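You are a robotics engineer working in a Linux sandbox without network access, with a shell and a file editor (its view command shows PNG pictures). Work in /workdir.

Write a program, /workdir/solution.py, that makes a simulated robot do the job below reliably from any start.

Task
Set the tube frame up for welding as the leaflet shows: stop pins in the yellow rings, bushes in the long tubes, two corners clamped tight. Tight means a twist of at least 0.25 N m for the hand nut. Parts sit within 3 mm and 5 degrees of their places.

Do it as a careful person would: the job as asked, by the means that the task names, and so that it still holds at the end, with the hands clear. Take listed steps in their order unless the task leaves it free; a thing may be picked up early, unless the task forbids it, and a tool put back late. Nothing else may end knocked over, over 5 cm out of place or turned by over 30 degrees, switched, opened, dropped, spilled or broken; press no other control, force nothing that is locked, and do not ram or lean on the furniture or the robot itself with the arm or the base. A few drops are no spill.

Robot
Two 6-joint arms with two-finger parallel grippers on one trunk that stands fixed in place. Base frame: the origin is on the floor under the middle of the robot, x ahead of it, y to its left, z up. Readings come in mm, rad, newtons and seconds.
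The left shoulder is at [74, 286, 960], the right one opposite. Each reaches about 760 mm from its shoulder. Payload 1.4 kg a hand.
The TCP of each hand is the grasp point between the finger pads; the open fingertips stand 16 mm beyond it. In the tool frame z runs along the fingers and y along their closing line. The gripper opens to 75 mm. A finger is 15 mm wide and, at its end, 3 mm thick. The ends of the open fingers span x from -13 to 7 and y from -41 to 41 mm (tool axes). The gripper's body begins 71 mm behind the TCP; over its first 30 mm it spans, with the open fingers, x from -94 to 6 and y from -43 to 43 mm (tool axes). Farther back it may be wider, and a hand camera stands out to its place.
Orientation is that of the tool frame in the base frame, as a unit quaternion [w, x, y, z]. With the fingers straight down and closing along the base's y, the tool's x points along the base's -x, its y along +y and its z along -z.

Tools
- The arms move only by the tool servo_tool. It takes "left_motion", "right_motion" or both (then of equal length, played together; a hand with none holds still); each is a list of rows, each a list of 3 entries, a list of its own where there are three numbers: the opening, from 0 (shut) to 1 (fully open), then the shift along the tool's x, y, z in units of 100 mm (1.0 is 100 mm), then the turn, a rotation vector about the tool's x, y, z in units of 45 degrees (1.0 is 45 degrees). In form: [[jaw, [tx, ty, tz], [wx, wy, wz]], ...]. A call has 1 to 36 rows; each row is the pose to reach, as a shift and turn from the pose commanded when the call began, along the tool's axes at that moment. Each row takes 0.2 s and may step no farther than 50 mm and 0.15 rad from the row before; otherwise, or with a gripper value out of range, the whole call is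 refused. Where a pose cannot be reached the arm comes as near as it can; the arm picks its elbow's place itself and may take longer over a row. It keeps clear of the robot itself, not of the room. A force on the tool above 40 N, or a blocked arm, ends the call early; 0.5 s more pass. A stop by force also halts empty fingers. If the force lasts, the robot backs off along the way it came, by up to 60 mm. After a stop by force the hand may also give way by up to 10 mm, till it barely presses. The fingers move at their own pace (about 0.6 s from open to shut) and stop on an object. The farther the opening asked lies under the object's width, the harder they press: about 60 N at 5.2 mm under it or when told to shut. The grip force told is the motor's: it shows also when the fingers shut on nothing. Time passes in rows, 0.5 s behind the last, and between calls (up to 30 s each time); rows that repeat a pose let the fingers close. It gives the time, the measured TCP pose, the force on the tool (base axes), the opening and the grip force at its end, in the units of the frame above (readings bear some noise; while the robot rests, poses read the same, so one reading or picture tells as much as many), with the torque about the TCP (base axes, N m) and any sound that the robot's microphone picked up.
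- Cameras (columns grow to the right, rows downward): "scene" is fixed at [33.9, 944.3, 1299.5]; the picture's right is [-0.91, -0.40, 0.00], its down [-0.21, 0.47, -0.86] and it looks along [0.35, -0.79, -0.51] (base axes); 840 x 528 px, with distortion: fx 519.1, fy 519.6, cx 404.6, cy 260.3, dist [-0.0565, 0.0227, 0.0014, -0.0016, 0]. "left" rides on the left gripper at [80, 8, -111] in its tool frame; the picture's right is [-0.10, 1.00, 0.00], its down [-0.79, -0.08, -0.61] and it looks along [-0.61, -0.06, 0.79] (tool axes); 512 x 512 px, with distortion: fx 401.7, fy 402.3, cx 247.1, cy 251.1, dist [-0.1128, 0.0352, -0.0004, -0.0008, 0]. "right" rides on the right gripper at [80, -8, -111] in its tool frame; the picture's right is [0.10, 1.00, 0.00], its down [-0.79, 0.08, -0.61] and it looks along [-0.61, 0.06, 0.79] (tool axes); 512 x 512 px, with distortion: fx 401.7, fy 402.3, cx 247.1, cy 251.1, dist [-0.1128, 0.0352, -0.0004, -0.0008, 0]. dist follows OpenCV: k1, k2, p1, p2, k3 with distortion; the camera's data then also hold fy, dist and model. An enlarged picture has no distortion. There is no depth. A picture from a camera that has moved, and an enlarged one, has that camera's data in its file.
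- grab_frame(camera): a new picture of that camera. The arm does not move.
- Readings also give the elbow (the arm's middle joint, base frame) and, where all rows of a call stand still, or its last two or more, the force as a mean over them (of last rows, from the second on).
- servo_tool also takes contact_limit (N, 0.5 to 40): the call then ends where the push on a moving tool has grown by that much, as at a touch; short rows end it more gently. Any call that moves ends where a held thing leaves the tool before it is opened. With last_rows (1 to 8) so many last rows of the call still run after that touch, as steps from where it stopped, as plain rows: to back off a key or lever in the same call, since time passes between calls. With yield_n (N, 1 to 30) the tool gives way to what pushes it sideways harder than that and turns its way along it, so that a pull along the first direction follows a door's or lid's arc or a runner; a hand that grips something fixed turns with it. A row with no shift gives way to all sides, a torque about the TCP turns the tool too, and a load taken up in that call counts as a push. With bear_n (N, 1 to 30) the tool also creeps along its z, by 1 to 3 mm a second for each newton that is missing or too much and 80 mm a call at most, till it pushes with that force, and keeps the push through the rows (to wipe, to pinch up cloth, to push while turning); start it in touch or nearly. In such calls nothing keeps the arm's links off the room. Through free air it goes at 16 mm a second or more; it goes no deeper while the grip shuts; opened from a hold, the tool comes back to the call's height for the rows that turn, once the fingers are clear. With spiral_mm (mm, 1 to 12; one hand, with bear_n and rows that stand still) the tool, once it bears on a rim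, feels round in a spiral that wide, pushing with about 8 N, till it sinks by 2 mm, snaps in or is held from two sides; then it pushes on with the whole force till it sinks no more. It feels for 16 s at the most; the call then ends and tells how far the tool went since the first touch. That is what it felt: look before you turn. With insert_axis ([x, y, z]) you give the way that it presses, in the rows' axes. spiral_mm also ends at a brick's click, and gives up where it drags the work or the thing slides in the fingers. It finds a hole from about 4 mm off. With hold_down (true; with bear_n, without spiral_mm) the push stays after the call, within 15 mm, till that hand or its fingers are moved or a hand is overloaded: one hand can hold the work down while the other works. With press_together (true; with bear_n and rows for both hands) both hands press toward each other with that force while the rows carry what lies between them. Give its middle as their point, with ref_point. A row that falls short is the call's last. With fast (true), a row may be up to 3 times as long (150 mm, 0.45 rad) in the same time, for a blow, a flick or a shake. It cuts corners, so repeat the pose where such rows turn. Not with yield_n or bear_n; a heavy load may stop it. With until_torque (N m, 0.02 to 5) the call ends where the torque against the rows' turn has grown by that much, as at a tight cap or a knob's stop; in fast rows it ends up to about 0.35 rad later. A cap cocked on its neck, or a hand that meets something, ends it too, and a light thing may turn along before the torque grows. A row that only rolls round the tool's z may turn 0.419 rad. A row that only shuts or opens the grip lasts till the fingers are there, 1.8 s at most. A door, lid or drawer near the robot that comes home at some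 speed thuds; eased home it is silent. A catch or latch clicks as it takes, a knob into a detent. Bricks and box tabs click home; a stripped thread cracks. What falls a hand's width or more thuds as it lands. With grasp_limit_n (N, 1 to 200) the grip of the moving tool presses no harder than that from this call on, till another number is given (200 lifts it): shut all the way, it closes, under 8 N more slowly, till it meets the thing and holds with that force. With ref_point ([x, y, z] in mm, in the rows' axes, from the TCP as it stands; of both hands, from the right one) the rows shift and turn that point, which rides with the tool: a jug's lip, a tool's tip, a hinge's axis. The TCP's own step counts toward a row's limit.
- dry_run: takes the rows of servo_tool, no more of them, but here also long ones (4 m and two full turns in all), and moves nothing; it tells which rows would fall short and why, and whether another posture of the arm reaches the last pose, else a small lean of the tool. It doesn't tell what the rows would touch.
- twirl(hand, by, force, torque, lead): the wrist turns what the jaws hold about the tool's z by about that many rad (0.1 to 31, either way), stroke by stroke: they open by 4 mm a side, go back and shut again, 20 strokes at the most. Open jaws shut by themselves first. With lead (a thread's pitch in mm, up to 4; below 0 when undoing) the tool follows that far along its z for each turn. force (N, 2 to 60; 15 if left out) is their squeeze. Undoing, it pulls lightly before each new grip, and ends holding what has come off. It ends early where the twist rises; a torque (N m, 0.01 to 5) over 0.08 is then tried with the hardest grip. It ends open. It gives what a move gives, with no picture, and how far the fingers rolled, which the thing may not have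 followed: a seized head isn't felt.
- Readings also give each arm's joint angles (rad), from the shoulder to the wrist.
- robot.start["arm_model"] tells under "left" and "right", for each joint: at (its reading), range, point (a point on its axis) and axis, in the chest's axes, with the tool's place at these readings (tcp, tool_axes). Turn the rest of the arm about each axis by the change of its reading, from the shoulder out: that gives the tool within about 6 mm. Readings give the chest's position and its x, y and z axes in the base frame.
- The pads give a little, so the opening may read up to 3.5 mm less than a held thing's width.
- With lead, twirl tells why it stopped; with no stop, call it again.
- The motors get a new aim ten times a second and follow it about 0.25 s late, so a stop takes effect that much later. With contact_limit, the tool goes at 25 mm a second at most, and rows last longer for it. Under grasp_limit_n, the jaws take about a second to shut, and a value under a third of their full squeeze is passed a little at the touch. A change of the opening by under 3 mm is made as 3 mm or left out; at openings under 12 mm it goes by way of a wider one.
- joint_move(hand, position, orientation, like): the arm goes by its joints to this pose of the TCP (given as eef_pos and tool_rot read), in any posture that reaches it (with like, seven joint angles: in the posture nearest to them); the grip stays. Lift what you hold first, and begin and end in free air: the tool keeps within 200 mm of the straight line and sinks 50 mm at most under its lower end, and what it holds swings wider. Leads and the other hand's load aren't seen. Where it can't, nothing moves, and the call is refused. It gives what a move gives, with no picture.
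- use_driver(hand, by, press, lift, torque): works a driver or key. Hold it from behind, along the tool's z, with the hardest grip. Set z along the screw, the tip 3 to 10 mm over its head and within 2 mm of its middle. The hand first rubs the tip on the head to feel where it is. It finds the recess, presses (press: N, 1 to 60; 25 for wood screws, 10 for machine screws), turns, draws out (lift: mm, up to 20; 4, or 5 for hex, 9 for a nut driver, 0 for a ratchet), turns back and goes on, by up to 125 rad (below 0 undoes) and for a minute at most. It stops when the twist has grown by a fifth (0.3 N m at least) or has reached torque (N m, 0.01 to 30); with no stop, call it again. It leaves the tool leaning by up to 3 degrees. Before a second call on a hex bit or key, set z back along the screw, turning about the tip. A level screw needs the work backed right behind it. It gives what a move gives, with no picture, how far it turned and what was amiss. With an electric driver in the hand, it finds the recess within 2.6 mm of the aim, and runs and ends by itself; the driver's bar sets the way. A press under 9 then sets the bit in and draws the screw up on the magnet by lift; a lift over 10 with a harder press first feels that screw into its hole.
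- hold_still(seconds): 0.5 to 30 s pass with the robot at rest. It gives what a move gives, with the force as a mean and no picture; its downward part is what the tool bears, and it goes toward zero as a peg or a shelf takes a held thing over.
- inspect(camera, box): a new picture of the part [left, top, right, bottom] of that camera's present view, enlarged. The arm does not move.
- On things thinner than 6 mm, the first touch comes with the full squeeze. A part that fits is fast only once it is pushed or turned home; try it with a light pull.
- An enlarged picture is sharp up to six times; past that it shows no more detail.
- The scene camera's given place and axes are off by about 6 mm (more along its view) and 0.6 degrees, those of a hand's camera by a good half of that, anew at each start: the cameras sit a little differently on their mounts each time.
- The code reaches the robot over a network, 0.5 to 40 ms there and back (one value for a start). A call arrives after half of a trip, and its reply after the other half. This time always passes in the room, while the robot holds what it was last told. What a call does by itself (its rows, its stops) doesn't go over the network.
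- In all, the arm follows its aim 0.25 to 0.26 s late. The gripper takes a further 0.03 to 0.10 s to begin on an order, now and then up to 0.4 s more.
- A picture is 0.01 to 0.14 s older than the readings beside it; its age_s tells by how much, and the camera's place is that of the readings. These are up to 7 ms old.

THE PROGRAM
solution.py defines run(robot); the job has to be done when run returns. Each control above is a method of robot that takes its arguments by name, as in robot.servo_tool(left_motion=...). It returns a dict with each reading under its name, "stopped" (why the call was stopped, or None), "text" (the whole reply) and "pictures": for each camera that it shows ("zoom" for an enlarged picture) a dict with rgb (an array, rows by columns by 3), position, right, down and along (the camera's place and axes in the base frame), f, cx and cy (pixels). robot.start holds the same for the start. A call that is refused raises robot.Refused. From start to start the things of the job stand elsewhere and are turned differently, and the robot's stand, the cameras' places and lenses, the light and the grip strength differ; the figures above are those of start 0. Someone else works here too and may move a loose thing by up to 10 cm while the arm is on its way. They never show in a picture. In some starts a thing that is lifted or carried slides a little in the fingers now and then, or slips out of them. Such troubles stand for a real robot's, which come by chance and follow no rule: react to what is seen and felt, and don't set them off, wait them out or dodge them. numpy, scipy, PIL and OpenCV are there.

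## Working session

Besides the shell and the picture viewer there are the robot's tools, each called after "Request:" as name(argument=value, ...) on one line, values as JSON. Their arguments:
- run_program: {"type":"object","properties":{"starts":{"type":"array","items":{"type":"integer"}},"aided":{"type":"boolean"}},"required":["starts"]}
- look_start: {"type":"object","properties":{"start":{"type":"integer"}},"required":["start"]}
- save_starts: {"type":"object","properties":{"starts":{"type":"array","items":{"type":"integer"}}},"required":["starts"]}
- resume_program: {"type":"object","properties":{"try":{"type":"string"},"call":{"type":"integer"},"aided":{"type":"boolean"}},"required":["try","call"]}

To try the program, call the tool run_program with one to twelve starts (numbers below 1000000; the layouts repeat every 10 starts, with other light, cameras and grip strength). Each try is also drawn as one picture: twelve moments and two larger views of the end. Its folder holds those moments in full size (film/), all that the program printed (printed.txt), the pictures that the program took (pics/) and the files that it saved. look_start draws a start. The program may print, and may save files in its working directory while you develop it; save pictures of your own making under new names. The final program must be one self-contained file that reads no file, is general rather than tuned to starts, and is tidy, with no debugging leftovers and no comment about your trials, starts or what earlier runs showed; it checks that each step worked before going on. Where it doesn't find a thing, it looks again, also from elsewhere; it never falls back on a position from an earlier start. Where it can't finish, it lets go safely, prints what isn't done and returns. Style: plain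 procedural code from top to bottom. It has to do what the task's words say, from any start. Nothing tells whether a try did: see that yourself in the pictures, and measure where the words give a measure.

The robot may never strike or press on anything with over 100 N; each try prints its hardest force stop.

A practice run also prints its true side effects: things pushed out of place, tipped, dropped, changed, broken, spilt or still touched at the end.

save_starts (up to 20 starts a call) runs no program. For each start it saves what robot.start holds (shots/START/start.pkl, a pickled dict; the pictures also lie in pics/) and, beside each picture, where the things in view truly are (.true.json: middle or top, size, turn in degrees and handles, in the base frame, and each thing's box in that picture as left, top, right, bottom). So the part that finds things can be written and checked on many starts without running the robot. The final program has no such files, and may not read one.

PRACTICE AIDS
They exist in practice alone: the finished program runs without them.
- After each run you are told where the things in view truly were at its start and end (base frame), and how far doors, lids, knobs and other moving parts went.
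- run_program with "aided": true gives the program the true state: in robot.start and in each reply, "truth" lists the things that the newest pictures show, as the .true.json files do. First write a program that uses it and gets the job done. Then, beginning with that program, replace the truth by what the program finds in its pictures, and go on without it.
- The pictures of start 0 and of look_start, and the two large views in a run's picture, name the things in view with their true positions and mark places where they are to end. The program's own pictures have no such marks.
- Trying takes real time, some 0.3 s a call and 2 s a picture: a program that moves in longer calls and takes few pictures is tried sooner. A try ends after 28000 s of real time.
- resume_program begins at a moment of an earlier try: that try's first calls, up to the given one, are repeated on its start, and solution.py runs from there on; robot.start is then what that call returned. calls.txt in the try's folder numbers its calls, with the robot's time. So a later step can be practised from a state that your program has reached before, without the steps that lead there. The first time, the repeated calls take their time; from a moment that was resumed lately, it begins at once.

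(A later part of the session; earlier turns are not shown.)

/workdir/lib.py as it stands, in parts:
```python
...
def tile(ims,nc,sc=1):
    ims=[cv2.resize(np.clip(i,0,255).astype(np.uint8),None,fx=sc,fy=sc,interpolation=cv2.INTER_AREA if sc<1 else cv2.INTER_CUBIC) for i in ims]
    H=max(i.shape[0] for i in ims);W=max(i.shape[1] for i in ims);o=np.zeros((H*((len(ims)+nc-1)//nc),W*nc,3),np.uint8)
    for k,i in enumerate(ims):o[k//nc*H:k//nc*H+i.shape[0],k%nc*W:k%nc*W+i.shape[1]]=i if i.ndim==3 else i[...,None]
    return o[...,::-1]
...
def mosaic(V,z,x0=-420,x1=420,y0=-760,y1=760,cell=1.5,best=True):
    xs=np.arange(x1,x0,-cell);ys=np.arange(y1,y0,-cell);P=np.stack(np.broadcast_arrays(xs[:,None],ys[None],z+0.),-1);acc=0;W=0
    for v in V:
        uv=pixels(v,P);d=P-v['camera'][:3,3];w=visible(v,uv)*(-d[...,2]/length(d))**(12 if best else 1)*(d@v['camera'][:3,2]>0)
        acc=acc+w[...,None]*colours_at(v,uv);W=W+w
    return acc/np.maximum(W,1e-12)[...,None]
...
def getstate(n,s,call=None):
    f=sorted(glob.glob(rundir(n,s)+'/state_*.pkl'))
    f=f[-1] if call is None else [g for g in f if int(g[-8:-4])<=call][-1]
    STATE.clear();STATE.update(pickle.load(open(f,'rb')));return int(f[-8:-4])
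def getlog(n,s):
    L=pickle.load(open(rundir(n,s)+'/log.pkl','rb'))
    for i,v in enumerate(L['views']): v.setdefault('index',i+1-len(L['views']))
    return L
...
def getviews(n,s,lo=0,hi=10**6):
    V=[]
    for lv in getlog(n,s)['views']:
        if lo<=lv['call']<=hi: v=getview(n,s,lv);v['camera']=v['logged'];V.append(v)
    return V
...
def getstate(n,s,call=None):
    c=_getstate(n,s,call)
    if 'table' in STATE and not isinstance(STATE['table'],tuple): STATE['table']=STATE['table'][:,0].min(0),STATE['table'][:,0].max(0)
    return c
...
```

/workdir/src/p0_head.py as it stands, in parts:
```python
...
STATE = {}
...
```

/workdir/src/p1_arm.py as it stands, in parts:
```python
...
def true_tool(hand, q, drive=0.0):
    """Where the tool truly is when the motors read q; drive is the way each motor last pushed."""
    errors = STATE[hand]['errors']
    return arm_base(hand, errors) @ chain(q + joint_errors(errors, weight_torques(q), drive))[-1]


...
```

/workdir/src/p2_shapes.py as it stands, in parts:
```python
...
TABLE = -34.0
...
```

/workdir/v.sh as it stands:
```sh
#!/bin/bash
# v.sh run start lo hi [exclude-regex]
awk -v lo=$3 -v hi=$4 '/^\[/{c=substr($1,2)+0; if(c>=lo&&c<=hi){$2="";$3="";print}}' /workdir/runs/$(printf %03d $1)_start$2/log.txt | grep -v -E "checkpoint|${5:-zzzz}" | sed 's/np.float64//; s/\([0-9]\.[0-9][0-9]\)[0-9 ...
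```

Request:
run_program(starts=[122,123,124,125,126,127,128,129,130,131,132,133])

```text
start 122: the program ran to its end; ended at 2035 s after 1169 calls; force stops 0; side effects: none; picture: runs/037_start122/film.png
truly, at the start (base frame, mm): stop pin middle [509.0, -140.0, 760.0], turned 172.0 degrees; stop pin middle [340.0, -217.0, 760.0], turned 169.0 degrees; stop pin middle [490.0, -321.0, 760.0], turned -172.0 degrees; stop pin middle [441.0, -304.0, 760.0], turned 7.0 degrees; stop pin middle [481.0, -388.0, 760.0], turned 37.0 degrees; stop pin middle [700.0, -324.0, 760.0], turned 19.0 degrees; stop pin middle [782.0, -404.0, 752.0], turned -12.0 degrees; stop pin middle [464.0, -218.0, 760.0], turned 141.0 degrees; long tube middle [589.0, 330.0, 752.0], turned 179.0 degrees; long tube middle [506.0, 276.0, 752.0], turned -5.0 degrees; short tube middle [658.0, 474.0, 752.0], turned -177.0 degrees; short tube middle [431.0, 433.0, 752.0], turned 34.0 degrees; bronze bush middle [537.0, -367.0, 759.0], turned 8.0 degrees; clamp bar middle [571.0, -502.0, 747.0], turned -80.0 degrees; thick washer middle [473.0, -447.0, 744.0], turned 20.0 degrees; bronze bush middle [520.0, -275.0, 759.0], turned -34.0 degrees
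truly, at the end (base frame, mm): stop pin middle [580.0, 200.0, 775.0], turned -41.0 degrees; stop pin middle [430.0, -50.0, 775.0], turned -101.0 degrees; stop pin middle [580.0, -100.0, 775.0], turned 118.0 degrees; stop pin middle [430.0, 150.0, 775.0], turned 127.0 degrees; stop pin middle [630.0, -50.0, 775.0], turned 138.0 degrees; stop pin middle [480.0, 200.0, 775.0], turned 59.0 degrees; stop pin middle [630.0, 150.0, 775.0], turned -169.0 degrees; stop pin middle [480.0, -100.0, 775.0], turned -129.0 degrees; long tube middle [606.0, 50.0, 786.0], turned 90.0 degrees; long tube middle [454.0, 49.0, 786.0], turned -90.0 degrees; short tube middle [531.0, 175.0, 786.0], turned -180.0 degrees; short tube middle [530.0, -74.0, 786.0], turned 0.0 degrees; bronze bush middle [606.0, 50.0, 794.0], turned 128.0 degrees; clamp bar middle [480.0, 150.0, 806.0], turned 46.0 degrees; thick washer middle [581.0, -50.0, 817.0], turned -25.0 degrees; bronze bush middle [454.0, 49.0, 794.0], turned 166.0 degrees

start 123: the program ran to its end; ended at 1792 s after 946 calls; force stops 0; side effects: none; picture: runs/037_start123/film.png
truly, at the start (base frame, mm): stop pin middle [448.0, -357.0, 760.0], turned -162.0 degrees; stop pin middle [510.0, -303.0, 760.0], turned -128.0 degrees; stop pin middle [674.0, 5.0, 752.0], turned -41.0 degrees; stop pin middle [652.0, -94.0, 760.0], turned -24.0 degrees; stop pin middle [311.0, -222.0, 760.0], turned 37.0 degrees; stop pin middle [534.0, -395.0, 752.0], turned 87.0 degrees; stop pin middle [697.0, -362.0, 760.0], turned 70.0 degrees; stop pin middle [359.0, -209.0, 760.0], turned 72.0 degrees; long tube middle [459.0, 391.0, 752.0], turned -179.0 degrees; long tube middle [526.0, 315.0, 752.0], turned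 2.0 degrees; short tube middle [551.0, 597.0, 752.0], turned -61.0 degrees; short tube middle [367.0, 445.0, 752.0], turned 0.0 degrees; bronze bush middle [754.0, -277.0, 759.0], turned 136.0 degrees; clamp bar middle [714.0, -190.0, 747.0], turned -99.0 degrees; thick washer middle [642.0, -39.0, 744.0], turned 34.0 degrees; bronze bush middle [697.0, -414.0, 759.0], turned 98.0 degrees
truly, at the end (base frame, mm): stop pin middle [380.0, 200.0, 775.0], turned -3.0 degrees; stop pin middle [530.0, -50.0, 775.0], turned -119.0 degrees; stop pin middle [530.0, 250.0, 775.0], turned -130.0 degrees; stop pin middle [580.0, 0.0, 775.0], turned -44.0 degrees; stop pin middle [380.0, 0.0, 775.0], turned -33.0 degrees; stop pin middle [580.0, 200.0, 775.0], turned -107.0 degrees; stop pin middle [430.0, 250.0, 775.0], turned 130.0 degrees; long tube middle [555.0, 100.0, 786.0], turned 90.0 degrees; long tube middle [405.0, 99.0, 786.0], turned -90.0 degrees; short tube middle [481.0, 225.0, 786.0], turned -180.0 degrees; short tube middle [481.0, -25.0, 786.0], turned 0.0 degrees; bronze bush middle [555.0, 101.0, 794.0], turned 166.0 degrees; clamp bar middle [430.0, 200.0, 806.0], turned -136.0 degrees; thick washer middle [531.0, 0.0, 817.0], turned 59.0 degrees; bronze bush middle [405.0, 100.0, 794.0], turned 107.0 degrees; clamp bar middle [530.0, 0.0, 806.0], turned 45.0 degrees

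start 124: the program ran to its end; ended at 1890 s after 1109 calls; force stops 0; side effects: none; picture: runs/037_start124/film.png
truly, at the start (base frame, mm): stop pin middle [331.0, -110.0, 760.0], turned 149.0 degrees; stop pin middle [457.0, -152.0, 760.0], turned -166.0 degrees; stop pin middle [731.0, -215.0, 760.0], turned 78.0 degrees; stop pin middle [502.0, -226.0, 760.0], turned 99.0 degrees; stop pin middle [381.0, -185.0, 760.0], turned 133.0 degrees; stop pin middle [391.0, -318.0, 760.0], turned 66.0 degrees; stop pin middle [725.0, -298.0, 760.0], turned 126.0 degrees; stop pin middle [741.0, -395.0, 760.0], turned -59.0 degrees; long tube middle [522.0, 345.0, 752.0], turned -178.0 degrees; long tube middle [492.0, 292.0, 752.0], turned -3.0 degrees; short tube middle [618.0, 530.0, 752.0], turned 142.0 degrees; short tube middle [569.0, 428.0, 752.0], turned 177.0 degrees; bronze bush middle [501.0, -319.0, 759.0], turned -170.0 degrees; clamp bar middle [593.0, -466.0, 747.0], turned 178.0 degrees; thick washer middle [357.0, -304.0, 744.0], turned -52.0 degrees; bronze bush middle [475.0, -391.0, 759.0], turned 107.0 degrees
truly, at the end (base frame, mm): stop pin middle [430.0, -50.0, 775.0], turned 37.0 degrees; stop pin middle [580.0, 200.0, 775.0], turned 89.0 degrees; stop pin middle [430.0, 150.0, 775.0], turned -167.0 degrees; stop pin middle [630.0, -50.0, 775.0], turned 155.0 degrees; stop pin middle [480.0, 200.0, 775.0], turned 146.0 degrees; stop pin middle [630.0, 150.0, 775.0], turned -76.0 degrees; long tube middle [605.0, 50.0, 786.0], turned 90.0 degrees; long tube middle [454.0, 49.0, 786.0], turned -90.0 degrees; short tube middle [529.0, -75.0, 786.0], turned 0.0 degrees; short tube middle [530.0, 175.0,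 786.0], turned -180.0 degrees; bronze bush middle [454.0, 49.0, 794.0], turned -161.0 degrees; clamp bar middle [480.0, 150.0, 806.0], turned -135.0 degrees; thick washer middle [480.0, 151.0, 817.0], turned -88.0 degrees; bronze bush middle [605.0, 50.0, 794.0], turned -123.0 degrees; clamp bar middle [579.0, -50.0, 806.0], turned -136.0 degrees; thick washer middle [580.0, -50.0, 817.0], turned -122.0 degrees

start 125: the program ran to its end; ended at 1676 s after 916 calls; force stops 0; side effects: none; picture: runs/037_start125/film.png
truly, at the start (base frame, mm): stop pin middle [449.0, -218.0, 760.0], turned -72.0 degrees; stop pin middle [333.0, -377.0, 760.0], turned -75.0 degrees; stop pin middle [345.0, -235.0, 760.0], turned -64.0 degrees; stop pin middle [633.0, -187.0, 760.0], turned 34.0 degrees; stop pin middle [499.0, -239.0, 771.0], turned -79.0 degrees; stop pin middle [493.0, -440.0, 760.0], turned 39.0 degrees; stop pin middle [446.0, -139.0, 760.0], turned 104.0 degrees; stop pin middle [281.0, -167.0, 760.0], turned 87.0 degrees; long tube middle [406.0, 398.0, 752.0], turned -178.0 degrees; long tube middle [406.0, 298.0, 752.0], turned -1.0 degrees; short tube middle [361.0, 624.0, 752.0], turned 68.0 degrees; short tube middle [325.0, 488.0, 752.0], turned 14.0 degrees; bronze bush middle [294.0, -294.0, 759.0], turned -103.0 degrees; clamp bar middle [270.0, -44.0, 747.0], turned 114.0 degrees; thick washer middle [408.0, -298.0, 744.0], turned -156.0 degrees; bronze bush middle [492.0, -101.0, 751.0], turned 151.0 degrees
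truly, at the end (base frame, mm): stop pin middle [480.0, -50.0, 775.0], turned -42.0 degrees; stop pin middle [380.0, 250.0, 775.0], turned 104.0 degrees; stop pin middle [330.0, 200.0, 775.0], turned 46.0 degrees; stop pin middle [530.0, 200.0, 775.0], turned 65.0 degrees; stop pin middle [530.0, 0.0, 775.0], turned 2.0 degrees; stop pin middle [480.0, 250.0, 775.0], turned -51.0 degrees; stop pin middle [380.0, -50.0, 775.0], turned 94.0 degrees; stop pin middle [330.0, 0.0, 775.0], turned 157.0 degrees; long tube middle [505.0, 100.0, 786.0], turned 90.0 degrees; long tube middle [355.0, 101.0, 786.0], turned -90.0 degrees; short tube middle [431.0, 226.0, 786.0], turned -180.0 degrees; short tube middle [431.0, -26.0, 786.0], turned 0.0 degrees; bronze bush middle [355.0, 101.0, 794.0], turned 57.0 degrees; clamp bar middle [380.0, 200.0, 806.0], turned -134.0 degrees; thick washer middle [380.0, 200.0, 817.0], turned 168.0 degrees; bronze bush middle [505.0, 99.0, 794.0], turned 99.0 degrees

start 126: the program ran to its end; ended at 1801 s after 999 calls; force stops 0; side effects: none; picture: runs/037_start126/film.png
truly, at the start (base frame, mm): stop pin middle [638.0, 63.0, 760.0], turned -24.0 degrees; stop pin middle [554.0, -98.0, 760.0], turned 65.0 degrees; stop pin middle [392.0, -213.0, 760.0], turned -82.0 degrees; stop pin middle [385.0, -296.0, 760.0], turned 139.0 degrees; stop pin middle [415.0, -132.0, 760.0], turned 97.0 degrees; stop pin middle [451.0, -288.0, 760.0], turned 95.0 degrees; stop pin middle [650.0, -195.0, 760.0], turned 143.0 degrees; stop pin middle [658.0, -419.0, 760.0], turned -109.0 degrees; long tube middle [519.0, 406.0, 752.0], turned 175.0 degrees; long tube middle [524.0, 317.0, 752.0], turned 2.0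 degrees; short tube middle [524.0, 623.0, 752.0], turned 81.0 degrees; short tube middle [455.0, 478.0, 752.0], turned -5.0 degrees; bronze bush middle [540.0, -435.0, 759.0], turned 66.0 degrees; clamp bar middle [322.0, -9.0, 747.0], turned -88.0 degrees; thick washer middle [420.0, -375.0, 744.0], turned 135.0 degrees; bronze bush middle [296.0, -100.0, 759.0], turned -104.0 degrees
truly, at the end (base frame, mm): stop pin middle [580.0, 0.0, 775.0], turned -5.0 degrees; stop pin middle [380.0, 201.0, 775.0], turned 35.0 degrees; stop pin middle [380.0, 0.0, 775.0], turned -162.0 degrees; stop pin middle [430.0, 250.0, 775.0], turned -112.0 degrees; stop pin middle [430.0, -50.0, 775.0], turned -34.0 degrees; stop pin middle [530.0, -50.0, 775.0], turned -155.0 degrees; stop pin middle [530.0, 251.0, 775.0], turned 130.0 degrees; stop pin middle [580.0, 200.0, 775.0], turned 151.0 degrees; long tube middle [555.0, 101.0, 786.0], turned 90.0 degrees; long tube middle [405.0, 100.0, 786.0], turned -90.0 degrees; short tube middle [480.0, 226.0, 786.0], turned -180.0 degrees; short tube middle [478.0, -25.0, 786.0], turned 0.0 degrees; bronze bush middle [555.0, 101.0, 794.0], turned 46.0 degrees; clamp bar middle [430.0, 201.0, 806.0], turned 46.0 degrees; thick washer middle [430.0, 200.0, 817.0], turned 119.0 degrees; bronze bush middle [405.0, 101.0, 794.0], turned -134.0 degrees

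start 127: the program ran to its end; ended at 1817 s after 1013 calls; force stops 0; side effects: none; picture: runs/037_start127/film.png
truly, at the start (base frame, mm): stop pin middle [247.0, -394.0, 760.0], turned -19.0 degrees; stop pin middle [356.0, -661.0, 760.0], turned -71.0 degrees; stop pin middle [534.0, -337.0, 760.0], turned 28.0 degrees; stop pin middle [514.0, -714.0, 760.0], turned -91.0 degrees; stop pin middle [562.0, -536.0, 760.0], turned 1.0 degrees; stop pin middle [292.0, -533.0, 760.0], turned 142.0 degrees; stop pin middle [459.0, -719.0, 760.0], turned -111.0 degrees; stop pin middle [291.0, -603.0, 760.0], turned 104.0 degrees; long tube middle [404.0, 310.0, 752.0], turned 176.0 degrees; long tube middle [401.0, 30.0, 752.0], turned 8.0 degrees; short tube middle [394.0, 229.0, 752.0], turned -171.0 degrees; short tube middle [522.0, 139.0, 752.0], turned -156.0 degrees; bronze bush middle [587.0, -474.0, 759.0], turned -78.0 degrees; clamp bar middle [397.0, -446.0, 747.0], turned 79.0 degrees; thick washer middle [651.0, -578.0, 744.0], turned -103.0 degrees; bronze bush middle [256.0, -474.0, 759.0], turned -100.0 degrees
truly, at the end (base frame, mm): stop pin middle [330.0, -350.0, 775.0], turned 101.0 degrees; stop pin middle [280.0, -300.0, 775.0], turned 110.0 degrees; stop pin middle [481.0, -300.0, 775.0], turned 59.0 degrees; stop pin middle [430.0, -50.0, 775.0], turned -41.0 degrees; stop pin middle [480.0, -100.0, 775.0], turned 31.0 degrees; stop pin middle [430.0, -350.0, 775.0], turned -57.0 degrees; stop pin middle [280.0, -100.0, 775.0], turned -2.0 degrees; stop pin middle [330.0, -50.0, 775.0], turned -3.0 degrees; long tube middle [305.0, -198.0, 786.0], turned -90.0 degrees; long tube middle [456.0, -200.0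, 786.0], turned 90.0 degrees; short tube middle [380.0, -324.0, 786.0], turned 0.0 degrees; short tube middle [381.0, -74.0, 786.0], turned -180.0 degrees; bronze bush middle [456.0, -200.0, 794.0], turned -58.0 degrees; clamp bar middle [431.0, -300.0, 806.0], turned -133.0 degrees; thick washer middle [330.0, -99.0, 817.0], turned -29.0 degrees; bronze bush middle [305.0, -198.0, 794.0], turned -161.0 degrees

start 128: the program ran to its end; ended at 1885 s after 1061 calls; force stops 0; side effects: none; picture: runs/037_start128/film.png
truly, at the start (base frame, mm): stop pin middle [372.0, -256.0, 760.0], turned -11.0 degrees; stop pin middle [425.0, -102.0, 760.0], turned -160.0 degrees; stop pin middle [314.0, -175.0, 760.0], turned -16.0 degrees; stop pin middle [447.0, -381.0, 760.0], turned -17.0 degrees; stop pin middle [403.0, -302.0, 760.0], turned -80.0 degrees; stop pin middle [301.0, -341.0, 760.0], turned -153.0 degrees; stop pin middle [514.0, -281.0, 760.0], turned -29.0 degrees; stop pin middle [697.0, -244.0, 760.0], turned -164.0 degrees; long tube middle [599.0, 395.0, 752.0], turned -179.0 degrees; long tube middle [400.0, 322.0, 752.0], turned 172.0 degrees; short tube middle [547.0, 581.0, 752.0], turned -53.0 degrees; short tube middle [374.0, 471.0, 752.0], turned 0.0 degrees; bronze bush middle [753.0, -398.0, 759.0], turned -97.0 degrees; clamp bar middle [473.0, -197.0, 747.0], turned -87.0 degrees; thick washer middle [318.0, -386.0, 744.0], turned 25.0 degrees; bronze bush middle [428.0, -217.0, 759.0], turned 9.0 degrees
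truly, at the end (base frame, mm): stop pin middle [380.0, 200.0, 775.0], turned 70.0 degrees; stop pin middle [430.0, -50.0, 775.0], turned -91.0 degrees; stop pin middle [380.0, 0.0, 775.0], turned -65.0 degrees; stop pin middle [430.0, 250.0, 775.0], turned -118.0 degrees; stop pin middle [580.0, 200.0, 775.0], turned -53.0 degrees; stop pin middle [530.0, 250.0, 775.0], turned -174.0 degrees; long tube middle [404.0, 100.0, 786.0], turned -90.0 degrees; long tube middle [556.0, 101.0, 786.0], turned 90.0 degrees; short tube middle [481.0, 226.0, 786.0], turned -180.0 degrees; short tube middle [481.0, -26.0, 786.0], turned 0.0 degrees; bronze bush middle [556.0, 101.0, 794.0], turned -17.0 degrees; clamp bar middle [529.0, 0.0, 806.0], turned -135.0 degrees; thick washer middle [530.0, 0.0, 817.0], turned 0.0 degrees; bronze bush middle [405.0, 100.0, 794.0], turned 119.0 degrees; clamp bar middle [430.0, 200.0, 806.0], turned -135.0 degrees; thick washer middle [430.0, 200.0, 817.0], turned 64.0 degrees

start 129: the program ran to its end; ended at 1914 s after 1054 calls; force stops 0; side effects: none; picture: runs/037_start129/film.png
truly, at the start (base frame, mm): stop pin middle [520.0, -458.0, 760.0], turned 2.0 degrees; stop pin middle [496.0, -189.0, 760.0], turned 128.0 degrees; stop pin middle [489.0, -412.0, 760.0], turned 50.0 degrees; stop pin middle [472.0, -352.0, 760.0], turned 117.0 degrees; stop pin middle [342.0, -142.0, 760.0], turned -132.0 degrees; stop pin middle [595.0, -461.0, 760.0], turned -125.0 degrees; stop pin middle [615.0, -142.0, 760.0], turned 91.0 degrees; stop pin middle [536.0, -375.0, 752.0], turned 90.0 degrees; long tube middle [532.0, 359.0, 752.0], turned -5.0 degrees; long tube middle [544.0, 271.0, 752.0],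 turned -7.0 degrees; short tube middle [571.0, 510.0, 752.0], turned -76.0 degrees; short tube middle [398.0, 521.0, 752.0], turned 90.0 degrees; bronze bush middle [680.0, -78.0, 759.0], turned 126.0 degrees; clamp bar middle [756.0, -348.0, 747.0], turned 6.0 degrees; thick washer middle [371.0, -277.0, 744.0], turned -162.0 degrees; bronze bush middle [612.0, -511.0, 759.0], turned -166.0 degrees
truly, at the end (base frame, mm): stop pin middle [480.0, 201.0, 775.0], turned -39.0 degrees; stop pin middle [430.0, 150.0, 775.0], turned -150.0 degrees; stop pin middle [630.0, -50.0, 775.0], turned -166.0 degrees; stop pin middle [630.0, 150.0, 775.0], turned 21.0 degrees; stop pin middle [580.0, 201.0, 775.0], turned -144.0 degrees; long tube middle [605.0, 50.0, 786.0], turned 90.0 degrees; long tube middle [455.0, 50.0, 786.0], turned -90.0 degrees; short tube middle [530.0, 175.0, 786.0], turned 180.0 degrees; short tube middle [530.0, -75.0, 786.0], turned 0.0 degrees; bronze bush middle [605.0, 50.0, 794.0], turned 136.0 degrees; clamp bar middle [581.0, -50.0, 806.0], turned 45.0 degrees; thick washer middle [580.0, -49.0, 817.0], turned 132.0 degrees; clamp bar middle [480.0, 151.0, 806.0], turned -135.0 degrees; hand nut middle [480.0, 150.0, 837.0], turned 73.0 degrees

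start 130: the program ran to its end; ended at 1891 s after 1052 calls; force stops 0; side effects: none; picture: runs/037_start130/film.png
truly, at the start (base frame, mm): stop pin middle [313.0, -107.0, 760.0], turned 51.0 degrees; stop pin middle [700.0, -170.0, 760.0], turned -135.0 degrees; stop pin middle [505.0, -374.0, 760.0], turned 91.0 degrees; stop pin middle [496.0, -248.0, 760.0], turned -127.0 degrees; stop pin middle [686.0, -276.0, 760.0], turned -146.0 degrees; stop pin middle [398.0, -315.0, 760.0], turned 119.0 degrees; stop pin middle [555.0, -397.0, 752.0], turned -180.0 degrees; stop pin middle [667.0, -241.0, 752.0], turned 90.0 degrees; long tube middle [477.0, 293.0, 752.0], turned 0.0 degrees; long tube middle [587.0, 356.0, 752.0], turned 5.0 degrees; short tube middle [377.0, 566.0, 752.0], turned -14.0 degrees; short tube middle [575.0, 445.0, 752.0], turned -11.0 degrees; bronze bush middle [625.0, -454.0, 759.0], turned 106.0 degrees; clamp bar middle [490.0, -158.0, 747.0], turned -106.0 degrees; thick washer middle [740.0, -374.0, 744.0], turned -96.0 degrees; bronze bush middle [642.0, -334.0, 751.0], turned 84.0 degrees
truly, at the end (base frame, mm): stop pin middle [380.0, 0.0, 775.0], turned 161.0 degrees; stop pin middle [380.0, 200.0, 775.0], turned -120.0 degrees; stop pin middle [430.0, -50.0, 775.0], turned 133.0 degrees; stop pin middle [580.0, 0.0, 775.0], turned -45.0 degrees; stop pin middle [530.0, -50.0, 775.0], turned 49.0 degrees; stop pin middle [580.0, 200.0, 775.0], turned -144.0 degrees; long tube middle [555.0, 101.0, 786.0], turned 90.0 degrees; long tube middle [405.0, 99.0, 786.0], turned -90.0 degrees; short tube middle [480.0, 225.0, 786.0], turned -180.0 degrees; short tube middle [480.0, -25.0,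 786.0], turned 0.0 degrees; bronze bush middle [405.0, 100.0, 794.0], turned 125.0 degrees; clamp bar middle [530.0, 0.0, 806.0], turned -135.0 degrees; thick washer middle [430.0, 200.0, 817.0], turned -35.0 degrees; bronze bush middle [555.0, 101.0, 794.0], turned 96.0 degrees; clamp bar middle [430.0, 200.0, 806.0], turned 45.0 degrees; thick washer middle [531.0, 0.0, 817.0], turned 2.0 degrees

start 131: the program ran to its end; ended at 1740 s after 958 calls; force stops 0; side effects: none; picture: runs/037_start131/film.png
truly, at the start (base frame, mm): stop pin middle [541.0, -132.0, 760.0], turned -175.0 degrees; stop pin middle [216.0, -325.0, 760.0], turned -23.0 degrees; stop pin middle [246.0, -605.0, 760.0], turned -60.0 degrees; stop pin middle [360.0, -517.0, 760.0], turned 117.0 degrees; stop pin middle [393.0, -661.0, 760.0], turned -72.0 degrees; stop pin middle [545.0, -694.0, 760.0], turned -104.0 degrees; stop pin middle [310.0, -542.0, 760.0], turned -137.0 degrees; stop pin middle [396.0, -530.0, 752.0], turned 111.0 degrees; long tube middle [414.0, 91.0, 752.0], turned 180.0 degrees; long tube middle [380.0, 19.0, 752.0], turned -5.0 degrees; short tube middle [440.0, 312.0, 752.0], turned -137.0 degrees; short tube middle [500.0, 167.0, 752.0], turned -21.0 degrees; bronze bush middle [597.0, -565.0, 759.0], turned -21.0 degrees; clamp bar middle [434.0, -753.0, 747.0], turned -110.0 degrees; thick washer middle [337.0, -719.0, 744.0], turned -161.0 degrees; bronze bush middle [301.0, -398.0, 759.0], turned -28.0 degrees
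truly, at the end (base frame, mm): stop pin middle [480.0, -100.0, 775.0], turned 5.0 degrees; stop pin middle [280.0, -100.0, 775.0], turned -42.0 degrees; stop pin middle [280.0, -300.0, 775.0], turned -110.0 degrees; stop pin middle [330.0, -350.0, 775.0], turned 178.0 degrees; stop pin middle [480.0, -300.0, 775.0], turned -2.0 degrees; stop pin middle [430.0, -50.0, 775.0], turned -64.0 degrees; stop pin middle [430.0, -350.0, 775.0], turned 12.0 degrees; stop pin middle [330.0, -50.0, 775.0], turned -93.0 degrees; long tube middle [305.0, -199.0, 786.0], turned -90.0 degrees; long tube middle [456.0, -201.0, 786.0], turned 90.0 degrees; short tube middle [380.0, -75.0, 786.0], turned -180.0 degrees; short tube middle [380.0, -325.0, 786.0], turned 0.0 degrees; bronze bush middle [456.0, -201.0, 794.0], turned -1.0 degrees; clamp bar middle [329.0, -100.0, 806.0], turned -134.0 degrees; thick washer middle [330.0, -100.0, 817.0], turned 44.0 degrees; bronze bush middle [305.0, -199.0, 794.0], turned 73.0 degrees

start 132: the program ran to its end; ended at 1709 s after 690 calls; force stops 0; side effects: ff stop1 on the floor; picture: runs/037_start132/film.png
truly, at the start (base frame, mm): stop pin middle [509.0, -140.0, 760.0], turned 172.0 degrees; stop pin middle [340.0, -217.0, 760.0], turned 169.0 degrees; stop pin middle [490.0, -321.0, 760.0], turned -172.0 degrees; stop pin middle [441.0, -304.0, 760.0], turned 7.0 degrees; stop pin middle [481.0, -388.0, 760.0], turned 37.0 degrees; stop pin middle [700.0, -324.0, 760.0], turned 19.0 degrees; stop pin middle [782.0, -404.0, 752.0], turned -12.0 degrees; stop pin middle [464.0, -218.0, 760.0], turned 141.0 degrees; long tube middle [589.0, 330.0, 752.0], turned 179.0 degrees; long tube middle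 [506.0, 276.0, 752.0], turned -5.0 degrees; short tube middle [658.0, 474.0, 752.0], turned -177.0 degrees; short tube middle [431.0, 433.0, 752.0], turned 34.0 degrees; bronze bush middle [537.0, -367.0, 759.0], turned 8.0 degrees; clamp bar middle [571.0, -502.0, 747.0], turned -80.0 degrees; thick washer middle [473.0, -447.0, 744.0], turned 20.0 degrees; bronze bush middle [520.0, -275.0, 759.0], turned -34.0 degrees
truly, at the end (base frame, mm): stop pin middle [580.0, -100.0, 775.0], turned 147.0 degrees; stop pin middle [430.0, -50.0, 775.0], turned -52.0 degrees; stop pin middle [630.0, -50.0, 775.0], turned 19.0 degrees; stop pin middle [630.0, 150.0, 775.0], turned -144.0 degrees; stop pin middle [480.0, -100.0, 775.0], turned 31.0 degrees; long tube middle [589.0, 330.0, 752.0], turned 179.0 degrees; long tube middle [506.0, 276.0, 752.0], turned -5.0 degrees; short tube middle [658.0, 474.0, 752.0], turned -177.0 degrees; short tube middle [431.0, 433.0, 752.0], turned 34.0 degrees; bronze bush middle [537.0, -367.0, 759.0], turned 8.0 degrees; clamp bar middle [571.0, -502.0, 747.0], turned -80.0 degrees; thick washer middle [473.0, -447.0, 744.0], turned 20.0 degrees; clamp bar middle [373.0, -367.0, 747.0], turned -16.0 degrees; thick washer middle [792.0, -355.0, 744.0], turned -86.0 degrees; hand nut middle [336.0, 22.0, 755.0], turned 95.0 degrees; hand nut middle [352.0, -294.0, 755.0], turned 11.0 degrees
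Not done: 1 of 8 of the kind pin are not set.
Not done: 2 of 2 of the kind long tube are not set.
Not done: 2 of 2 of the kind short tube are not set.
Not done: 2 of 2 of the kind bush are not set.
Not done: 2 of 2 of the kind bar are not set.
Not done: 2 of 2 of the kind washer are not set.
Not done: 2 of 2 of the kind nut are not set.

start 133: the program ran to its end; ended at 2070 s after 1120 calls; force stops 0; side effects: none; picture: runs/037_start133/film.png
truly, at the start (base frame, mm): stop pin middle [448.0, -357.0, 760.0], turned -162.0 degrees; stop pin middle [510.0, -303.0, 760.0], turned -128.0 degrees; stop pin middle [674.0, 5.0, 752.0], turned -41.0 degrees; stop pin middle [652.0, -94.0, 760.0], turned -24.0 degrees; stop pin middle [311.0, -222.0, 760.0], turned 37.0 degrees; stop pin middle [534.0, -395.0, 752.0], turned 87.0 degrees; stop pin middle [697.0, -362.0, 760.0], turned 70.0 degrees; stop pin middle [359.0, -209.0, 760.0], turned 72.0 degrees; long tube middle [459.0, 391.0, 752.0], turned -179.0 degrees; long tube middle [526.0, 315.0, 752.0], turned 2.0 degrees; short tube middle [551.0, 597.0, 752.0], turned -61.0 degrees; short tube middle [367.0, 446.0, 752.0], turned 0.0 degrees; bronze bush middle [755.0, -277.0, 759.0], turned 136.0 degrees; clamp bar middle [714.0, -189.0, 747.0], turned -99.0 degrees; thick washer middle [642.0, -39.0, 744.0], turned 34.0 degrees; bronze bush middle [697.0, -414.0, 759.0], turned 98.0 degrees
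truly, at the end (base frame, mm): stop pin middle [530.0, 251.0, 775.0], turned 101.0 degrees; stop pin middle [580.0, 201.0, 775.0], turned 156.0 degrees; stop pin middle [380.0, 0.0, 775.0], turned 117.0 degrees; stop pin middle [430.0, 250.0, 775.0], turned -31.0 degrees; stop pin middle [380.0, 200.0, 775.0], turned 110.0 degrees; stop pin middle [430.0, -50.0, 775.0], turned -50.0 degrees; long tube middle [555.0, 99.0, 786.0], turned 90.0 degrees; long tube middle [405.0, 100.0, 786.0], turned -90.0 degrees; short tube middle [481.0, 226.0, 786.0], turned -180.0 degrees; short tube middle [480.0, -25.0, 786.0], turned 0.0 degrees; bronze bush middle [404.0, 100.0, 794.0], turned -14.0 degrees; clamp bar middle [430.0, 201.0, 806.0], turned 45.0 degrees; hand nut middle [430.0, 200.0, 837.0], turned 74.0 degrees
```

```bash
cd /workdir; for s in 122 123 124 125 126 127 128 129 130 131 132 133; do echo "== $s"; grep -E 'MISHAP|SEARCH|GONE' runs/037_start$s/log.txt | cut -c1-130; done; ./v.sh 37 132 80 420 'sight|settled|trim' 200 | cut -c1-190 | head -110
```

```text
== 122
== 123
[323 602s 37:38] MISHAP a pin is not where it was left
== 124
== 125
== 126
== 127
[158 282s 31:06] MISHAP a pin is not where it should be
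== 128
[218 386s 32:58] MISHAP a pin is not where it was left
[248 442s 33:57] MISHAP a pin is not where it was left
== 129
[774 1284s 52:27] MISHAP a nut is not where it was left
== 130
== 131
[446 721s 40:43] MISHAP a short tube is not where it should be
[629 1014s 47:01] MISHAP the fingers did not get down beside a bar
== 132
[109 225s 28:58] MISHAP the right arm stopped: stopped in row 7 (right hand): the held thing left the tool; the commanded pose is 
[382 738s 39:57] SEARCH pin []
[441 906s 44:08] SEARCH pin []
[502 1115s 49:19] SEARCH pin [array([ 132.1 , -115.18,  -22.  ])]
[566 1317s 53:53] SEARCH pin [array([404.62, -93.05, -22.3 ])]
[617 1482s 57:34] SEARCH pin [array([128.76,  94.52, -22.3 ])]
== 133
[128 262s 31:40] MISHAP a pin is not where it should be
[523 894s 44:12] MISHAP the right arm stopped: stopped in row 4 (right hand): the held thing left the tool; the commanded pose is 
[655 1120s 48:55] MISHAP the right arm stopped: stopped in row 5 (right hand): the held thing left the tool; the commanded pose is
[85 MOVE pin [ -66.34 -267.19 -13.5 ] [ -50. -150.] right 0.2 [9/0>9/0 gaps [8, 8]]
[87 seen pin 1.03 [ 0. 0. -0.] [-0.74 -0.41 -1.64]
[90 closed 22.7 [-0.99 -0.82 0.75 0.29 0.37 0.32]
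[93 grip 0.86 0.99 [-0.22 0.16 -0.57 -0.15]
[97 dip [2.34 1. 7.14] [ 0.06 0.42 -8.6 0.34 0.55 0.19] [ 0.07 0.58 -0.18 0.45 0.19 0.03]
[98 pushed [ 0.87 0.9 -0.84 0.28 0.43 0.35] [ 0.08 0.45 0.32 -0.66 0.2 -0.08]
[102 PUT pin 0.97 [ 0. -0. 0.] [ 0.87 0.06 -0.58]
[102 MOVE pin [-190.1 -267.07 -13.5 ] [-100. -100.] right 0.2 [9/0>9/0 gaps [8, 8]]
[104 seen pin 0.95 [ 0. 0. -0.] [-0.64 0.21 -0.71]
[107 closed 22.9 [-1.23 0.94 -1.64 -0.28 0.35 0.21]
[109 REPLY | heard: thud | stopped in row 7 (right hand): the held thing left the tool; the commanded pose is now the measured one
[109 MISHAP the right arm stopped: stopped in row 7 (right hand): the held thing left the tool; the commanded pose is now the measured one
[110 REPLY | heard: thud, thud
[129 REVIEWED 8 {'pin': 1} [('pin', (0.91), array([ 252., -453., -22.]), array([-0.18, -0.98, -0. ]))]
[129 MOVE pin [ -90.51 -353.86 -13.5 ] [-100. -100.] right 0.3 [9/0>9/0 gaps [8, 8]]
[131 seen pin 0.97 [ 0. 0. -0.] [ 1.15 0.48 -0.99]
[135 closed 22.7 [-0.64 -1.05 -0.19 -0.22 -0.09 0.56]
[139 grip 0.92 0.91 [ 0. 0.12 -0. -0.22]
[144 dip [2.48 1.88 6.83] [ 0.16 0.04 -4.48 -0.01 0.34 0.03] [ 0.1 0.84 -0.19 0.51 0.02 0.14]
[145 pushed [ 0.11 0.91 4.48 -0.07 0.22 -0.06] [ 0.04 0.19 0.19 -0.25 -0.02 0.13]
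[146 pushed [ 0.01 0.94 4.4 -0.06 0.23 -0.07] [ 0.03 0.18 0.19 -0.24 -0.01 0.13]
[149 PUT pin 0.87 [ 0. -0. -0.] [ 0.19 -0.1 -0.34]
[149 MOVE pin [ -39.96 -370.95 -13.5 ] [ 50. -150.] right 0.9 [19/0>20/0 gaps [8, 8]]
[151 seen pin 0.93 [ 0. -0. -0.] [ 0.2 -0.06 -0.8 ]
[154 closed 22.9 [-0.6 -0.2 0.25 0.1 -0.11 -0.32]
[158 grip 0.87 0.93 [-0.39 0.01 -0.25 0.04]
[165 dip [1.24 0.54 2.8 ] [ 0.05 0.64 -2.81 -0.37 0.58 0.3 ] [ 0.15 0.56 -0.44 0.02 -0.09 0.12]
[166 pushed [ 0.22 0.25 5.83 -0.31 0.53 0.31] [ 0.16 0.13 0.63 -0.87 -0.14 0.13]
[167 pushed [ 0.6 1.18 -0.65 -0.22 0.35 0.17] [ 0.07 -0.02 0.64 -1.01 -0.28 0.12]
[170 PUT pin 0.87 [ 0. 0. -0.] [ 0.49 0.5 -0.44]
[170 MOVE pin [ -50.37 -437.64 -13.5 ] [-100. 100.] right 1.4 [29/0>29/0 gaps [8, 8]]
[172 seen pin 0.96 [ 0. 0. -0.] [ 0.45 -1.45 -1.28]
[177 closed 22.9 [ 0.15 -1.04 -1.87 0.23 -0.38 -0.15]
[182 grip 0.86 1.02 [-0.39 0.23 -0.35 -0.12]
[188 dip [ 1.52 -0.21 4.12] [ 0.49 -0.58 -5.25 -0.05 0.33 0.31] [ 0.16 0.61 -0.38 -0.26 0.34 0.19]
[189 pushed [ 1.33 0.67 -0.34 -0.03 0.06 0.35] [ 0.07 0.54 0.17 -0.75 0.2 0.07]
[192 PUT pin 0.96 [-0. -0. -0.] [ 1.21 0.91 -0.76]
[192 MOVE pin [ 169.57 -372.34 -13.5 ] [ 100. -100.] right 2.3 [38/0>38/0 gaps [8, 8]]
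[194 seen pin 0.96 [-0. -0. 0.] [ 2.91 -2.34 -0.72]
[202 closed 22.9 [-0.33 -0.09 -1.46 0.33 0.27 0.22]
[206 grip 1.03 1.02 [-0.03 0.04 -0.45 -0.13]
[214 dip [1.96 0.78 5.79] [ 1.19 -0.22 -3.24 0.15 0.22 0.12] [ 0.18 0.78 -0.51 -0.21 0.3 0.1 ]
[215 pushed [ 1.13 0.84 5.26 0.19 -0.03 0.05] [ 0.08 0.21 0.85 -1.64 0.09 0.09]
[216 pushed [ 0.45 0.26 -0.17 0.2 -0.04 0.04] [ 0.09 0.13 -0.19 1.66 0.08 0.1 ]
[219 PUT pin 1.0 [ 0. -0. 0.] [ 2.34 -0.22 0.67]
[219 MOVE pin [ -20.49 -189.78 -13.5 ] [-100. -50.] right 3.4 [9/0>9/0 gaps [5, 8]]
[221 seen pin 0.97 [-0. 0. -0.] [-0.18 -0.01 -0.41]
[225 closed 22.7 [-0.3 0.84 -0.46 -0.09 -0.35 0.54]
[229 grip 1.02 1.03 [ 0.03 0.06 0.31 -0.08]
[235 dip [1.12 0.69 3.03] [ 0.5 -0.64 -3.68 0.36 0.28 0.26] [ 0.07 1. -0.25 0.47 0.15 -0. ]
[236 pushed [0.61 0.36 4.46 0.39 0.23 0.12] [ 0. 0.26 0.23 -0.28 0.09 0.01]
[237 pushed [0.59 0.35 4.39 0.39 0.23 0.12] [ 0. 0.25 0.23 -0.26 0.09 0.01]
[240 PUT pin 1.01 [-0. 0. -0.] [ 0.17 -0.22 -0.4 ]
[240 MOVE pin [-100. -50. 1.5] [-50. 150.] left 0.2 [9/0>9/0 gaps [8, 8]]
[244 seen pin 1.01 [ 0. -0. -0.] [ 0.42 -0.23 -0.71]
[255 closed 22.9 [-0.39 0.56 -1.36 -0.82 -0.7 0.17]
[260 grip 0.69 0.85 [-1.11 -0.06 0.05 -0.27]
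[269 dip [ 0.46 -0.56 3.03] [ 1.01 0.44 -7.95 -0.21 0.4 0.18] [ 0.19 0.56 -0.98 0.88 0.23 -0.09]
[270 pushed [ 1.08 -0.53 -0.91 -0.2 0.49 0.18] [ 0.22 0.61 -0.3 -0.32 0.16 -0.05]
[273 PUT pin 0.89 [ 0. -0. 0.] [ 0.86 -0. -0.41]
[273 DRAG pin [ 251.87 -452.81 -22. ] [-0.18 -0.98 -0. ] right 11.18 8.01 8 [-103.92 -60. 0. ] [330. 67.5 75. ]
[277 seen pin 0.87 [ 0. -0.99 0. ] [ 1.48 -2.09 -1.04]
[279 touch [-0.77 0.08 -0.79 -0.28 -0.58 -0.18] [ 0.03 0.97 -0.84 0.71 -0.14 -0.12]
[281 drawn [-2.02 2.61 -2.22] [-0.4 1.31 -0.59 1.99 -0.28 -0.49]
[305 REVIEWED 9 {'pin': 1} [('pin', (1.01), array([ 172., -494., -22.]), array([-0.32, -0.95, -0. ]))]
[305 DRAGGED [ 171.57 -494.46 -22. -18.53 -0.32 -0.95 -0. ] [ 147.94 -512.81 -22. -10.66 -0.18 -0.98 -0. ]
[305 DRAG pin [ 171.57 -494.46 -22. ] [-0.32 -0.95 -0. ] right 3.39 2.81 24 [-15.39 -42.29 0. ] [350. 40. -90.]
[307 seen pin 1.01 [-0. 0.27 0. ] [ 1.79 0.72 -1.07]
[309 touch [-0.7 0.39 0.83 -0.29 -0.34 -0.12] [ 0.1 0.98 -0.19 -0.79 0.31 -0.29]
[310 drawn [ 0.63 1.76 -0.03] [-0.48 -0.06 0.49 1.02 0.75 -0.17]
[335 REVIEWED 9 {'pin': 1} [('pin', (0.96), array([ 161., -537., -22.]), array([-0.17, -0.99, 0. ]))]
[335 DRAGGED [ 160.63 -537.23 -22. -9.68 -0.17 -0.99 0. ] [ 156.18 -536.74 -22. -18.53 -0.32 -0.95 -0. ]
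[335 MOVE pin [ 160.63 -537.23 -22. ] [-75. -25.] right 10.2 [47/0>48/0 gaps [8, 8]] ROUGH 44
[337 seen pin 0.94 [ 0. 0.41 -0. ] [ 1.84 -0.41 -1.41]
[343 closed 42.4 [ 0.56 0.32 -1.38 -0.3 0.16 -0.22]
[352 dip [-0.23 1.35 3.79] [-1.27 -0.16 -2.46 -0.15 0.09 -1.83] [ 0.02 0.96 -0.23 -0.02 0.51 0.13]
[356 PUT pin 0.97 [-0. 0.65 0. ] [-0.79 -1.25 -0.81]
[356 MOVE pin [-75.79 -26.25 12. ] [100. 100.] left 3.2 [-39/0>50/0 gaps [5, 8]]
[361 seen pin 0.65 [-0. -1.29 -0. ] [ 2.08 -2.1 0.21]
[367 closed 22.9 [ 0.2 0.91 -1.18 0.09 2.26 0.09]
[371 grip 0.67 1.05 [-2.29 -0.03 2.27 -0.01]
[376 dip [ 1.39 -1.49 5.11] [ 1.27 -0.67 -3.96 0.14 0.17 -0.64] [ 0.41 0.84 -1.13 0.2 -0.1 0.14]
[377 pushed [ 1.87 -0.65 6.04 0.06 0.35 -0.45] [ 0.34 0.65 -1.01 -0.34 -0.18 0.02]
[378 pushed [ 1.92 -0.78 -1.69 0.09 0.32 -0.46] [ 0.35 0.83 -1.38 0.12 -0.18 0.01]
[382 PUT pin 0.98 [ 0. -0. -0.] [ 1.25 0.54 -0.68]
[382 SEARCH pin []
```

```bash
cd /workdir; cat t102.py; python3 - <<'E'
from lib import *
getstate(37,132,102)
L=getlog(37,132)
print(L.keys(), STATE['table'])
for m in L['moves']:
    if 106<=m['call']<=111:
        T=true_tool(m['hand'],np.array(m['commands']))
        print(m['call'],[tuple(t[:3,3].round().astype(int).tolist()) for t in T])
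V=getviews(37,132,0,85)
cv2.imwrite('/tmp/m.png',tile([255*(mosaic(V,TABLE)/255)**.7],1))
E
```

```text
from lib import *
n,s,lo,hi=map(int,sys.argv[1:5]);getstate(n,s,lo)
L=getlog(n,s)
for m in L['moves']:
    if lo<=m['call']<=hi:
        h=m['hand']
        print(m['call'],h,m['held'],len(m['commands']),'w',m['width'],'F',m['force'],'T',m['torque'],m['stopped'] and 'STOP')
        print('   cmd',m['commands'][-1]/DEG,' lag',(m['commands'][-1]-m['read'])/DEG)
        T=true_tool(h,m['read']);print('   tool',T[:3,3],T[:3,2],T[:3,1])
        if len(m['commands'])>8 and len(sys.argv)>5:
            for q in m['commands'][::2]:
                T=true_tool(h,q);print('        ',q/DEG,T[:3,3],T[:3,2],T[:3,0])
dict_keys(['moves', 'views']) (array([-194.  , -550.85]), array([261.75, 423.44]))
106 [(-193, -270, 24), (-193, -270, 18), (-193, -270, 11), (-193, -270, 6), (-193, -270, 2), (-193, -270, 1)]
107 [(-193, -270, 1), (-193, -270, 1)]
108 [(-191, -270, 6), (-184, -267, 14), (-185, -267, 24), (-185, -267, 34), (-185, -267, 42), (-185, -268, 47), (-185, -268, 50)]
109 [(-186, -268, 61), (-184, -266, 57), (-179, -263, 58), (-175, -260, 58), (-171, -256, 58), (-167, -251, 58), (-163, -246, 58), (-160, -241, 58), (-156, -235, 57), (-153, -228, 59), (-150, -221, 60), (-147, -214, 61), (-143, -206, 61), (-140, -198, 62), (-137, -190, 63), (-134, -181, 63), (-131, -172, 63), (-128, -162, 63), (-125, -152, 64), (-121, -142, 64), (-118, -132, 63), (-114, -122, 63), (-110, -112, 63), (-108, -104, 63), (-106, -98, 63), (-105, -96, 63)]
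110 [(-165, -248, 58), (-165, -248, 58)]
111 [(-164, -248, 64), (-161, -246, 73), (-161, -246, 83), (-162, -246, 94), (-162, -247, 101), (-162, -247, 106), (-162, -247, 109)]
```

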